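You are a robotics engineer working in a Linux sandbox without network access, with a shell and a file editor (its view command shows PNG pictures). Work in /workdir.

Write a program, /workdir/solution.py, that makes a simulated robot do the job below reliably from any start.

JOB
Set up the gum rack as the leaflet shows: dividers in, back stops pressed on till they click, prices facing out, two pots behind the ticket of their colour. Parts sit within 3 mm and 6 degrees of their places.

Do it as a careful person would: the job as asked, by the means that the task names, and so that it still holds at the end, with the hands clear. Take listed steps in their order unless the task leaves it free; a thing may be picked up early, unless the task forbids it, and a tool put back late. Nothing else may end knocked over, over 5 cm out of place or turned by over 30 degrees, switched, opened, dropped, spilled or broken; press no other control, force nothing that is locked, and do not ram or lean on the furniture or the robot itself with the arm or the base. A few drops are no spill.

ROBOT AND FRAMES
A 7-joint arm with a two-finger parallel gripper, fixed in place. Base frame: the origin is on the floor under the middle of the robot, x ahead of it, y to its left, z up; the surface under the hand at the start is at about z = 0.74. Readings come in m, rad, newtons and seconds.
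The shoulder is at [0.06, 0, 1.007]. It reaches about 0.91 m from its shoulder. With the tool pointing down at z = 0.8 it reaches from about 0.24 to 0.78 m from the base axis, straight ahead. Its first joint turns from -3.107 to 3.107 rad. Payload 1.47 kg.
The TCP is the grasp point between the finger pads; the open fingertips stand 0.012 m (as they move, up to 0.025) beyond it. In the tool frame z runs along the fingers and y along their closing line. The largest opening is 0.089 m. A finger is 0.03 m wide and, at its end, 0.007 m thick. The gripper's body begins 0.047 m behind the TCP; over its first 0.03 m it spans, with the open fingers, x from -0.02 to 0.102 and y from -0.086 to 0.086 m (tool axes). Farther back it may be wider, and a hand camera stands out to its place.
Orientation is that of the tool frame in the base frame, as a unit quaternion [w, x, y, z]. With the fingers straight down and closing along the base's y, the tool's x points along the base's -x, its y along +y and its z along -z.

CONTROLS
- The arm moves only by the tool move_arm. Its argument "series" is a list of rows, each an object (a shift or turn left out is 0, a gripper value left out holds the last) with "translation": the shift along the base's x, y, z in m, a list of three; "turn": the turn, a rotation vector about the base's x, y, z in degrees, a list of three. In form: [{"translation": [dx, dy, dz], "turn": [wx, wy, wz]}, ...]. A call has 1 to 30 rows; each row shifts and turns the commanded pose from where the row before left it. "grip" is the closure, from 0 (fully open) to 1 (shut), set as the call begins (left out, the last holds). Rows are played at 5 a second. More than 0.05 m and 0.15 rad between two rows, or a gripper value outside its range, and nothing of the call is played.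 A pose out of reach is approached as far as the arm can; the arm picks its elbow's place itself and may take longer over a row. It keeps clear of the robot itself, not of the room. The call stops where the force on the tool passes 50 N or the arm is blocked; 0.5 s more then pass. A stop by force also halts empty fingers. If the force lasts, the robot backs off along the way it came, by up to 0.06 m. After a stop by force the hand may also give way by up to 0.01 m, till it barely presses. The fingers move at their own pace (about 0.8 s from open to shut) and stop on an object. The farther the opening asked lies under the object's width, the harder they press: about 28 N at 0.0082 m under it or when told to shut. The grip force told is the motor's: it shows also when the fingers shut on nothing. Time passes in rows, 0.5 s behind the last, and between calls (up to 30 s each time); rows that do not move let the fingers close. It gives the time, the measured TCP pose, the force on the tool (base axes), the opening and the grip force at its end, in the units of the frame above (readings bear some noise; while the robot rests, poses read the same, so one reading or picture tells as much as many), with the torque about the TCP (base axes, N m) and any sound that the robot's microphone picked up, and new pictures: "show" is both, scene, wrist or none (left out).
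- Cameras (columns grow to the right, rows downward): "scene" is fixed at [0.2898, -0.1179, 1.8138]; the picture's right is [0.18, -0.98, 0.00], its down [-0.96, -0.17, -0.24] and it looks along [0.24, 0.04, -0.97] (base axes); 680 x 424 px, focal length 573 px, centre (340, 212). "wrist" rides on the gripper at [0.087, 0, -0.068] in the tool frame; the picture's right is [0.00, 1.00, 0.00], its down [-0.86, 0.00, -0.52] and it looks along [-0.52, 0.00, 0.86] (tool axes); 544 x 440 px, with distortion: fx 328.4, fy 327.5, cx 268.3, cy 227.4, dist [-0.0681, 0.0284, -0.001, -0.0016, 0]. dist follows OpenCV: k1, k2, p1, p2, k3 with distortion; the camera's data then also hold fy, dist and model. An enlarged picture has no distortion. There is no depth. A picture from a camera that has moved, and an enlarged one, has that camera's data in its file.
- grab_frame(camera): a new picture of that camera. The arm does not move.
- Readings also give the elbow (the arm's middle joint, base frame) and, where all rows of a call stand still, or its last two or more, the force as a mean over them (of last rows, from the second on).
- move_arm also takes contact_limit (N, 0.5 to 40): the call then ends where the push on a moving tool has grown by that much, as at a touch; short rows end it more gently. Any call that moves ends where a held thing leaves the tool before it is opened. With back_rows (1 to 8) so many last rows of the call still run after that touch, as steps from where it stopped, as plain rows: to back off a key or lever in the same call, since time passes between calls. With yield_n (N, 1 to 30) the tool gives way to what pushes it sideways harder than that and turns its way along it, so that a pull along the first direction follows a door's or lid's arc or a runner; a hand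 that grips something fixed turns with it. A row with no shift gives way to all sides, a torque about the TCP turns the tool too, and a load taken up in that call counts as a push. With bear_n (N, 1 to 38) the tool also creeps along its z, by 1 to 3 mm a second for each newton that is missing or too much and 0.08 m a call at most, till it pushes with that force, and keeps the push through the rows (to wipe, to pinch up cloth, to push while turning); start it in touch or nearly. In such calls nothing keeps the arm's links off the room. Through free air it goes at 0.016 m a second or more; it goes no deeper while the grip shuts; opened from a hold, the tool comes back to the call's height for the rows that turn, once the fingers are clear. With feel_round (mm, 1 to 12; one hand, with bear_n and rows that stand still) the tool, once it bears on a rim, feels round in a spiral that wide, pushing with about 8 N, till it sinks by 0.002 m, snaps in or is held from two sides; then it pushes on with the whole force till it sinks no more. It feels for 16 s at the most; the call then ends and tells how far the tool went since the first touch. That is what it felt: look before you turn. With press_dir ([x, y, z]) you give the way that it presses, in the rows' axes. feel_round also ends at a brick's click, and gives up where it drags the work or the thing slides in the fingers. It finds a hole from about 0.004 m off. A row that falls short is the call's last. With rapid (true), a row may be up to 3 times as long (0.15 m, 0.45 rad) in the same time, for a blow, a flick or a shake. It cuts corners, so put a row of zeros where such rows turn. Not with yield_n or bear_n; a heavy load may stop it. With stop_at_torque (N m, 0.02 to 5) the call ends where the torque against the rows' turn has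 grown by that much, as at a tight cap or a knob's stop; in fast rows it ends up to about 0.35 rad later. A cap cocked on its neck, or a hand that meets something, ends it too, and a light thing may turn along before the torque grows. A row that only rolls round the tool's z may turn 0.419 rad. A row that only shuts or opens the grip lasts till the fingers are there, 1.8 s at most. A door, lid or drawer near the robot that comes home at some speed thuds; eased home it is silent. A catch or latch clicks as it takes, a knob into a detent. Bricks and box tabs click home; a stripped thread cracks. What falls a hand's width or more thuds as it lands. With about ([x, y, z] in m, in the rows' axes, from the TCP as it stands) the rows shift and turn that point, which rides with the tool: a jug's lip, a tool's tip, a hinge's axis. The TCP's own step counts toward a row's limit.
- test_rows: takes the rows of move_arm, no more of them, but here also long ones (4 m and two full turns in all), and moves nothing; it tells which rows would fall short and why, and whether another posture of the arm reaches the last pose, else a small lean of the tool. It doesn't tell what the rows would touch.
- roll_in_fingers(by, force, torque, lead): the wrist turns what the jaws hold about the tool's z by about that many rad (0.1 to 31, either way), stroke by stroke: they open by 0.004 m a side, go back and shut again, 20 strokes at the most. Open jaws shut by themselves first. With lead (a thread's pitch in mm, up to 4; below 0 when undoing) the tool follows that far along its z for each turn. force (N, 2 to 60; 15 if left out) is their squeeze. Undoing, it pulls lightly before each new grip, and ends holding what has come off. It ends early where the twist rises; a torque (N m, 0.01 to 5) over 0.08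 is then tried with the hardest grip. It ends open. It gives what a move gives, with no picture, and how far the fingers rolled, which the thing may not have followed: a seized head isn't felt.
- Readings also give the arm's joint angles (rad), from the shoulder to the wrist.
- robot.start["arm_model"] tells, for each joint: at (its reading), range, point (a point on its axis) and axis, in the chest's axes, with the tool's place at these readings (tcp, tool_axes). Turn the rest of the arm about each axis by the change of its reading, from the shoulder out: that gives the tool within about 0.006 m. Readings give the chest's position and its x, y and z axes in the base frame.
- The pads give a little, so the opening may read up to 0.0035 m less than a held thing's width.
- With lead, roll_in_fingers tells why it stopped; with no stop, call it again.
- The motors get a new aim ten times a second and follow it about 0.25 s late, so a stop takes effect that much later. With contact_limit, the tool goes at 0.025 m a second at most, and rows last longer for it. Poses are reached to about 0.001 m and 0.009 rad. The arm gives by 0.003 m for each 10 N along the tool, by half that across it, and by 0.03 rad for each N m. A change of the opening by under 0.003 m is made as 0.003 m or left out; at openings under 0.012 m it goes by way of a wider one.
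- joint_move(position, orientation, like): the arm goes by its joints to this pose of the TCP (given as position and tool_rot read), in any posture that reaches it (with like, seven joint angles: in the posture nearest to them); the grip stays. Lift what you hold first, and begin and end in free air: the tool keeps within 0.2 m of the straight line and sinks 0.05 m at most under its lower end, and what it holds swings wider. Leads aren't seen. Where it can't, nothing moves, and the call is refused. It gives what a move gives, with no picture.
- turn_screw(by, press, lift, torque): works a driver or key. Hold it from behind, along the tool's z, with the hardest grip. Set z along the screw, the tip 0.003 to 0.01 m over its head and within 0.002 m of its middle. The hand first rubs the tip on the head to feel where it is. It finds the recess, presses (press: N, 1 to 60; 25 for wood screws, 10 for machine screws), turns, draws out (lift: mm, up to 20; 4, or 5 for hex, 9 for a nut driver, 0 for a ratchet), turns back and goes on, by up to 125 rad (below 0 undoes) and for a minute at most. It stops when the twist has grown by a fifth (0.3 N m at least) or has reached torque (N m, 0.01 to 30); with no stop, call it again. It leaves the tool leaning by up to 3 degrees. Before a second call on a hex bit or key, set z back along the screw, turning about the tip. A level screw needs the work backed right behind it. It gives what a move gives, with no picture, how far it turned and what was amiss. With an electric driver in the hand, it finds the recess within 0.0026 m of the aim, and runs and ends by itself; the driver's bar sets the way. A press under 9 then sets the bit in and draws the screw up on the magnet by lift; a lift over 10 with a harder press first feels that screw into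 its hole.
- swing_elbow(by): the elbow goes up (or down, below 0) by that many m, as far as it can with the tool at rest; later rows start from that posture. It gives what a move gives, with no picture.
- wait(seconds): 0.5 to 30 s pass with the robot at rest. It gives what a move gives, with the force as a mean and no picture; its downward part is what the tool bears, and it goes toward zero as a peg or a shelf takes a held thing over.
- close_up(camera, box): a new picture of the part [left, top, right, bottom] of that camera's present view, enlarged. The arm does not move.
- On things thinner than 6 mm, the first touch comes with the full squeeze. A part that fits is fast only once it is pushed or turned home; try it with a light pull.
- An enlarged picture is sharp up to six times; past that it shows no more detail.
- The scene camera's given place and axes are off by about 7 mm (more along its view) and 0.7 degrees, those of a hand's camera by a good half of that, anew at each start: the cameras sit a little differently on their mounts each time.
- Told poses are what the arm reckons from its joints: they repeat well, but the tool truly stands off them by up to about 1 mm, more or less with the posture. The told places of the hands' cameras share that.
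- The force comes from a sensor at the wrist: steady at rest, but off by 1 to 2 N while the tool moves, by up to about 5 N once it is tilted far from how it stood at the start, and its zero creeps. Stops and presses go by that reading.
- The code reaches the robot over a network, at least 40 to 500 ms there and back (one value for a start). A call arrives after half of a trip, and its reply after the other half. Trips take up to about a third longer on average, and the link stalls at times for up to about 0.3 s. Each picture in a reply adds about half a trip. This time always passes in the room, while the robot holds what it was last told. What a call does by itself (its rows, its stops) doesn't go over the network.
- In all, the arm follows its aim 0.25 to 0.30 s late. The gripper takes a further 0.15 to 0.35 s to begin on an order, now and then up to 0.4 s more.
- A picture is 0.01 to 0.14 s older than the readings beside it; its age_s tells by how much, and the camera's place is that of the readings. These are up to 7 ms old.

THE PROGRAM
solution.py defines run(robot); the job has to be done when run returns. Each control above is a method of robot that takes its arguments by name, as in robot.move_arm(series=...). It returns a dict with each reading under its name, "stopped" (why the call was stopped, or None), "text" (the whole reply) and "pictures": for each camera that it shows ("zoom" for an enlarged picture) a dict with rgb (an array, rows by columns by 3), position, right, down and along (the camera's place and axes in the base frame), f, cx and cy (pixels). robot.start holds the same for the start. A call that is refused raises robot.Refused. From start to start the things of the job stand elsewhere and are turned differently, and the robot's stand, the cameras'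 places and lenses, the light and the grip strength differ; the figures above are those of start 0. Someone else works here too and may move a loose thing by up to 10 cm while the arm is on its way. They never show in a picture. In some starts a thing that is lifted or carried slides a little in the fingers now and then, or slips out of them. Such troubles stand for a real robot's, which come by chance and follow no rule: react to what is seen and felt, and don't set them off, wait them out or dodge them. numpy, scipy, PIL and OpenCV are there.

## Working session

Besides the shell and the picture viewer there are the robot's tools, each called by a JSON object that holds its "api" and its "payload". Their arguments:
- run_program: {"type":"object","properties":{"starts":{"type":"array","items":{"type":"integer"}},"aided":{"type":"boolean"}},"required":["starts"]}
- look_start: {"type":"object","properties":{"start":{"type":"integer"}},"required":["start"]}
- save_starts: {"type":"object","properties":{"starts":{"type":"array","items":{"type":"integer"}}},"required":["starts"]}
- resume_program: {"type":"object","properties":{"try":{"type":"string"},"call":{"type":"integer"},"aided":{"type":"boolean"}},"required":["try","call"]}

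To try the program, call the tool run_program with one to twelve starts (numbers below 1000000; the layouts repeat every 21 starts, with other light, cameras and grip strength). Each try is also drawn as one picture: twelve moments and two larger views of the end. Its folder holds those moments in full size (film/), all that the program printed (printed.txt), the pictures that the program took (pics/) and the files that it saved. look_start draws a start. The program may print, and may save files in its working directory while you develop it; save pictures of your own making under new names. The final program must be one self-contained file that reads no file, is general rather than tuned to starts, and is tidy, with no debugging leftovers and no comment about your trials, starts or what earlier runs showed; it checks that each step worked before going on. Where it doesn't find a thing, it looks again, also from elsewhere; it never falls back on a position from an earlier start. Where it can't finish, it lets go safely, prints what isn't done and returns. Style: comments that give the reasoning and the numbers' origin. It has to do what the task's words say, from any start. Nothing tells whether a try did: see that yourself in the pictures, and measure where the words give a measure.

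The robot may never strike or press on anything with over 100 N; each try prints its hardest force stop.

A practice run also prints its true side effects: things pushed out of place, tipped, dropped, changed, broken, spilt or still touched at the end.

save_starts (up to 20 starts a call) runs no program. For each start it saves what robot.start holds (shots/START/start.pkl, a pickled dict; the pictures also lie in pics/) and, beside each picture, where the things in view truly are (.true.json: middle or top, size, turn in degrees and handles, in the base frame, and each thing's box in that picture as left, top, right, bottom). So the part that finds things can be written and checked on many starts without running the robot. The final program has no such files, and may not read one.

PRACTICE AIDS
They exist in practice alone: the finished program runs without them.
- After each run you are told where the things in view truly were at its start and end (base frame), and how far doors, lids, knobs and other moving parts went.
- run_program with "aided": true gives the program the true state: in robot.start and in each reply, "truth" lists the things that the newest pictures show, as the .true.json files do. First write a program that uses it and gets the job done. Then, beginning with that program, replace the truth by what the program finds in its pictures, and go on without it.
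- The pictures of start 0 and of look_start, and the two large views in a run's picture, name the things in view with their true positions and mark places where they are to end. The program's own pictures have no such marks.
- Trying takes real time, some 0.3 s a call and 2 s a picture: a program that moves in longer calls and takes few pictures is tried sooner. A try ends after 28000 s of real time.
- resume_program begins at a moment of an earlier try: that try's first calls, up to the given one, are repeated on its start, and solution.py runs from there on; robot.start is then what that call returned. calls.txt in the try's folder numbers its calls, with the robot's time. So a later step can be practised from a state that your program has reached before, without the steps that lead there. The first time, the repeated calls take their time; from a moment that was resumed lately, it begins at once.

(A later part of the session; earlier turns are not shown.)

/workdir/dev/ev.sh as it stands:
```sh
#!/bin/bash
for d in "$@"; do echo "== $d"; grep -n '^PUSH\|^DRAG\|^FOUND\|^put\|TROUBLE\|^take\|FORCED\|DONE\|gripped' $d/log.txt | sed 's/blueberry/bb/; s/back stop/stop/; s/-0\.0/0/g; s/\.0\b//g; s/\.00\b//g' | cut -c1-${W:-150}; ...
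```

```bash
cd /workdir; W=140 bash dev/ev.sh runs/020_start88 runs/020_start89
```

```text
== runs/020_start88
316:take mint ticket <529.7 290.6 749.5|0.8 -0.9 -101.5> grip <0 0 49.7|0 180 0> 4 0 lean 1.05
327:  gripped 4
331:FORCED DROP ticket 0.34 <560.8 152.1 893.3|-139.1 -114.1 0>
333:TROUBLE SLIP mint ticket <571.8 105.4 843.7|0.2 0.3 -101.3> 
378:FOUND mint ticket <542.9 167.5 797.4|138.7 5 2.3>
383:DRAG mint ticket <544.1 151.8 814.9|180 3.8 0> [-120 0 0]
432:FOUND mint ticket <444.8 215.1 741.4|53.7 89.3 89.3>
455:take mint ticket <444.8 215.1 741.4|53.7 89.3 89.3> grip <0 21.2 24|0 -127.3 127.3> 48 0 lean 0
466:  gripped 47.90
469:put deck <409.3 -155.2 745.4|42.1 48.1 88.7> lean 33.05
534:FOUND mint ticket <393.5 -157.9 741.4|65.8 74.5 74.5>
540:take mint ticket <393.5 -157.9 741.4|65.8 74.5 74.5> grip <0 21.5 24|69.3 -69.3 69.3> 46 0 lean 0
552:  gripped 46.10
555:put None <361.6 -209.8 741.4|7.7 -123.6 -123.6> lean 0.22
609:FOUND mint ticket <354.2 -162.1 741.4|89.8 6.1 6.1>
631:take mint ticket <354.2 -162.1 741.4|89.8 6.1 6.1> grip <0 21.2 24|90 0 0> 48 0 lean 0
643:  gripped 47.90
646:put deck <409.4 -155.5 745.4|42.1 48.1 88.7> lean 33.01
704:FOUND mint ticket <392.9 -158.7 741.4|65.5 74.9 74.9>
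709:take mint ticket <392.9 -158.7 741.4|65.5 74.9 74.9> grip <0 21.5 24|69.3 -69.3 69.3> 46 0 lean 0
721:  gripped 46.10
724:put None <361 -219 741.4|8.3 -123.3 -123.3> lean 0.11
779:FOUND mint ticket <354.5 -171 741.4|89.8 6.1 6.1>
801:take mint ticket <354.5 -171 741.4|89.8 6.1 6.1> grip <0 21.2 24|90 0 0> 48 0 lean 0
812:  gripped 47.90
815:put deck <409.6 -155.5 745.2|42.1 48.1 88.7> lean 33.04
875:FOUND mint ticket <393.7 -157.5 741.4|65.3 75.2 75.2>
881:take mint ticket <393.7 -157.5 741.4|65.3 75.2 75.2> grip <0 21.5 24|69.3 -69.3 69.3> 46 0 lean 0
893:  gripped 46.10
896:put None <362.2 -207.1 741.4|8.6 -123.1 -123.1> lean 0.11
950:FOUND mint ticket <354.8 -159.6 741.4|89.8 6.4 6.4>
972:take mint ticket <354.8 -159.6 741.4|89.8 6.4 6.4> grip <0 21.2 24|90 0 0> 48 0 lean 0
983:  gripped 47.90
986:put deck <409.8 -155.1 745.3|42.1 48.2 88.7> lean 33.01
1055:FOUND mint ticket <393.5 -157.8 741.4|64 76.9 76.9>
1061:take mint ticket <393.5 -157.8 741.4|64 76.9 76.9> grip <0 22.6 11.9|72.9 72.9 -66.8> 46 0 lean 5
1073:  gripped 46.10
1076:put None <443.2 -331.7 741.4|11.1 -121.8 -121.8> lean 4.83
1130:FOUND mint ticket <433.2 -283.1 741.4|89.7 8 8>
1151:take mint ticket <433.2 -283.1 741.4|89.7 8 8> grip <0 21.2 24|0 -127.3 127.3> 48 0 lean 0
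1162:  gripped 47.90
1165:put deck <410.5 -155 745|42 48.2 88.8> lean 33.05
1230:FOUND mint ticket <393.1 -154.8 741.4|65.3 75.1 75.1>
1236:take mint ticket <393.1 -154.8 741.4|65.3 75.1 75.1> grip <0 21.5 24|69.3 -69.3 69.3> 46 0 lean 0
1247:  gripped 46.10
1250:put None <363.5 -216.5 741.4|8.6 -123.1 -123.1> lean 0.24
1304:FOUND mint ticket <357.4 -168 741.4|89.8 6.8 6.8>
1320:take mint ticket <357.4 -168 741.4|89.8 6.8 6.8> grip <0 21.2 24|90 0 0> 48 0 lean 0
1332:  gripped 47.90
1335:put deck <410.3 -155.3 745.1|42 48.1 88.7> lean 33.05
1402:FOUND mint ticket <402.5 -155.1 739.8|41.9 47.5 89.1>
1405:PUSH mint ticket <377.8 -158.4 763.4|179.6 11.9 0> [40.93 5.46 0]
1458:FOUND mint ticket <444.9 -149.5 787.2|129.7 -112.8 -9.8>
1464:DRAG mint ticket <410.4 -154.7 770.2|-162.9 -12.1 -67.5> [-60 -103.92 0]
1521:FOUND mint ticket <445.3 -149.5 786.7|129.4 -112.6 -9.7>
1526:DRAG mint ticket <410.7 -154.8 769.8|-162.9 -12 -67.5> [-53.53 -59.45 0]
1582:FOUND mint ticket <445.1 -149.5 787.3|129.7 -112.4 -9.9>
1587:DRAG mint ticket <416.8 -169.3 789.4|-145.6 -50.8 -60.3> [-60 -103.92 0]
1649:FOUND mint ticket <393.6 -156.4 741.4|65.4 75 75>
1655:take mint ticket <393.6 -156.4 741.4|65.4 75 75> grip <0 21.5 24|69.3 -69.3 69.3> 46 0 lean 0
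1667:  gripped 46.10
1670:put None <362.2 -213.9 741.4|8.4 -123.2 -123.2> lean 0.11
1724:FOUND mint ticket <356 -167.3 741.4|89.8 6.7 6.7>
1746:take mint ticket <356 -167.3 741.4|89.8 6.7 6.7> grip <0 21.2 24|90 0 0> 48 0 lean 0
1757:  gripped 47.90
1760:put deck <410.9 -155.2 745|42 48.2 88.9> lean 33.05
1823:FOUND mint ticket <394.4 -157.1 741.4|65.5 74.8 74.8>
1829:take mint ticket <394.4 -157.1 741.4|65.5 74.8 74.8> grip <0 21.5 24|69.3 -69.3 69.3> 46 0 lean 0
1840:  gripped 46.10
1843:put None <365.5 -219.2 741.4|8.1 -123.4 -123.4> lean 0.10
== runs/020_start89
306:take mint ticket <504.3 283 749.8|0.5 -0.3 -86.7> grip <0 0 49.7|180 0 0> 4 0 lean 0.51
318:  gripped 4
322:FORCED DROP ticket 0.64 <482.1 -23 892.8|129 -125.4 0.2>
324:TROUBLE SLIP mint ticket <478.9 -69.8 843.5|-0.1 -0.1 -88.4> thud
369:FOUND mint ticket <487.3 -76.1 773.1|74 66.1 -74>
374:take mint ticket <487.3 -76.1 773.1|74 66.1 -74> grip <-18.7 0 43.7|0 135 0> 4 0 lean 45
387:  gripped 4
390:put None <383.6 -139.1 740.1|0 0 60> lean 44.86
419:take mint ticket <382.3 -138.5 739.2|0 0.2 59.7> grip <0 0 49.7|180 0 0> 4 0 lean 0.16
431:  gripped 4
434:put deck <469.4 -190.9 751.5|-0.1 0 -0.5> lean 0.16
476:DONE mint ticket [0.32 0.02 -0.77 -9.21 4.16 -8.39]
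523:take peach ticket <549.7 284.3 749.3|-1.1 1 -87.4> grip <0 0 49.7|180 0 0> 4 0 lean 1.34
537:  gripped 4
541:FORCED DROP ticket 0.09 <549.4 240.6 894.8|130.7 -123.8 0>
543:TROUBLE SLIP peach ticket <547.3 192.8 844.8|0.1 0.1 -86.9> thud
596:FOUND peach ticket <549.6 217.5 742.1|-70.4 67.6 -67.6>
607:take peach ticket <549.6 217.5 742.1|-70.4 67.6 -67.6> grip <0 -21.2 24|-90 0 0> 48 0 lean 0
619:  gripped 8.70
624:TROUBLE the fingers did not close on the peach ticket
684:FOUND peach ticket <607.9 215.3 742.1|-70.3 67.7 -67.7>
697:take peach ticket <607.9 215.3 742.1|-70.3 67.7 -67.7> grip <0 -21.2 24|-90 0 0> 48 0 lean 0
709:  gripped 48.10
712:put ticket stand <514.5 215.1 745.3|-57 -1.3 2.5> lean 32.99
770:FOUND peach ticket <515 219.7 740.2|-51 -0.5 3.1>
773:PUSH peach ticket <516 194.7 763.7|129.7 -124.8 0> [-1.16 30.03 0]
832:FOUND peach ticket <514.8 242.1 739.4|-10.2 0 2.5>
835:take peach ticket <514.8 242.1 739.4|-10.2 0 2.5> grip <0 0 55.7|180 0 0> 4 0 lean 10.16
846:  gripped 4
849:put deck <530.9 -191 751.3|0 0 -0.5> lean 0.09
886:DONE peach ticket [0.37 0.02 -0.82 4.57 3.61 -7.46]
932:take bb ticket <455.6 281.3 749.3|0.3 -0.2 -87.3> grip <0 0 49.7|180 0 0> 4 0 lean 0.36
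943:  gripped 4
947:FORCED DROP ticket 0.62 <540.3 -12.9 893.1|-129 125.4 0.2>
949:TROUBLE SLIP bb ticket <554.5 -58.7 844.1|0 0 -88.4> thud
993:FOUND bb ticket <529.4 -72.2 752.2|90 0.5 0.5>
1013:take bb ticket <529.4 -72.2 752.2|90 0.5 0.5> grip <0 21.2 24|90 0 0> 48 0 lean 0
1024:  gripped 48.10
1027:put deck <514.5 25.9 745.8|57 -0.3 -0.4> lean 32.98
1107:FOUND bb ticket <515.4 -5.2 742.1|0.8 126.9 126.9>
1112:take bb ticket <515.4 -5.2 742.1|0.8 126.9 126.9> grip <0 21.5 24|69.3 69.3 -69.3> 46 0 lean 0
1123:  gripped 46
1126:put None <476.6 43.7 742.1|69 -69.8 -69.8> lean 0.08
1178:FOUND bb ticket <428.5 44 742.1|69.7 68.7 68.7>
1188:take bb ticket <428.5 44 742.1|69.7 68.7 68.7> grip <0 21.2 24|90 0 0> 48 0 lean 0
1200:  gripped 48.10
1203:put deck <458.9 26.4 745.8|57 -0.3 -0.4> lean 32.99
1263:FOUND bb ticket <458.9 43.5 742.1|90 -0.3 -0.3>
1268:take bb ticket <458.9 43.5 742.1|90 -0.3 -0.3> grip <0 21.5 24|69.3 69.3 -69.3> 46 0 lean 0
1280:  gripped 46
1283:put None <480.9 92.2 742.1|69.1 -69.6 -69.6> lean 0.19
1351:FOUND bb ticket <431.9 92.5 742.1|69.2 69.4 69.4>
1361:take bb ticket <431.9 92.5 742.1|69.2 69.4 69.4> grip <0 21.2 24|90 0 0> 48 0 lean 0
1373:  gripped 48.10
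1376:put deck <458.2 25.8 745.9|57 -0.3 -0.4> lean 32.99
1437:FOUND bb ticket <456.5 42.9 742.1|90 -0.4 -0.4>
1442:take bb ticket <456.5 42.9 742.1|90 -0.4 -0.4> grip <0 21.5 24|69.3 69.3 -69.3> 46 0 lean 0
1455:  gripped 46
1458:put None <477.7 91.5 742.1|69 -69.7 -69.7> lean 0.06
1515:FOUND bb ticket <430.7 91.4 742.1|69.6 68.7 68.7>
1525:take bb ticket <430.7 91.4 742.1|69.6 68.7 68.7> grip <0 21.2 24|90 0 0> 48 0 lean 0
1537:  gripped 48.10
1540:put deck <458.8 25.8 745.5|57 -0.4 -0.4> lean 33.01
1676:FOUND bb ticket <460.8 43 742.1|90 -0.6 -0.6>
1681:take bb ticket <460.8 43 742.1|90 -0.6 -0.6> grip <0 21.5 24|69.3 69.3 -69.3> 46 0 lean 0
1692:  gripped 46
1695:put None <489.5 92.4 742.1|68.9 -69.8 -69.8> lean 0.29
1748:FOUND bb ticket <441.9 93.2 742.1|69.8 68.5 68.5>
1758:take bb ticket <441.9 93.2 742.1|69.8 68.5 68.5> grip <0 21.2 24|90 0 0> 48 0 lean 0
1769:  gripped 48.10
1772:put deck <458.5 26.1 745.7|57 -0.3 -0.4> lean 32.98
1831:FOUND bb ticket <460 42.4 742.1|90 -0.3 -0.3>
1836:take bb ticket <460 42.4 742.1|90 -0.3 -0.3> grip <0 21.5 24|69.3 69.3 -69.3> 46 0 lean 0
1848:  gripped 46
1851:put None <482 91 742.1|69.1 -69.6 -69.6> lean 0.16
1907:FOUND bb ticket <433 92.1 742.1|69.6 68.7 68.7>
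1917:take bb ticket <433 92.1 742.1|69.6 68.7 68.7> grip <0 21.2 24|90 0 0> 48 0 lean 0
1929:  gripped 48.10
1932:put deck <458.6 25.9 745.9|57 -0.3 -0.3> lean 33
2015:FOUND bb ticket <457.8 -5.5 742.1|2 126.3 126.3>
2021:take bb ticket <457.8 -5.5 742.1|2 126.3 126.3> grip <0 21.5 24|69.3 69.3 -69.3> 46 0 lean 0
2032:  gripped 46
2035:put None <525 82.4 742.1|68.4 -70.6 -70.6> lean 0.24
2099:FOUND bb ticket <475.9 82.5 742.1|70.2 67.8 67.8>
2109:take bb ticket <475.9 82.5 742.1|70.2 67.8 67.8> grip <0 21.2 24|90 0 0> 48 0 lean 0
2120:  gripped 48.10
2123:put deck <472.5 26 745.9|57 -0.3 -0.4> lean 32.97
2201:FOUND bb ticket <470 -5.8 765.9|1.3 158.1 85.9>
2206:take bb ticket <470 -5.8 765.9|1.3 158.1 85.9> grip <0 23.6 34.1|61.9 61.9 -73.7> 46 0 lean 22.95
2218:  gripped 46
2221:put None <432.1 41.7 742.1|69 -69.7 -69.7> lean 10.03
2372:FOUND bb ticket <409.5 64.4 742.1|90 -0.9 -0.9>
2382:take bb ticket <409.5 64.4 742.1|90 -0.9 -0.9> grip <0 21.2 24|90 0 0> 48 0 lean 0
2393:  gripped 46
2396:put deck <458.6 26.3 745.9|57 -0.3 -0.3> lean 32.97
2453:FOUND bb ticket <433.1 18.1 742.1|69.5 68.9 68.9>
2463:take bb ticket <433.1 18.1 742.1|69.5 68.9 68.9> grip <0 21.2 24|90 0 0> 48 0 lean 0
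2475:  gripped 48.10
2478:put deck <458.2 26.3 746|57 -0.3 -0.3> lean 32.98
2545:FOUND bb ticket <459.7 34 739.8|55 -0.3 -0.6>
2548:PUSH bb ticket <460 59 763.5|126.6 -128 0> [-0.44 -41.23 0]
2601:FOUND bb ticket <461.1 0 739.2|11.2 -0.1 -0.7>
2604:take bb ticket <461.1 0 739.2|11.2 -0.1 -0.7> grip <0 0 55.7|180 0 0> 4 0 lean 11.22
2616:  gripped 4
2619:put deck <593.8 -191.6 751.4|0 -0.1 -0.4> lean 0.14
2658:DONE bb ticket [0.27 01 -0.64 73.86 1.01 -4.38]
2672:DONE mint ticket [0.35 0.01 -0.77 2.26 6.18 -10.14]
2685:DONE peach ticket [0.56 0.03 -0.71 3.21 2.62 -6.84]
2698:DONE bb ticket [0.44 02 -0.66 71.94 1.63 -2.59]
```

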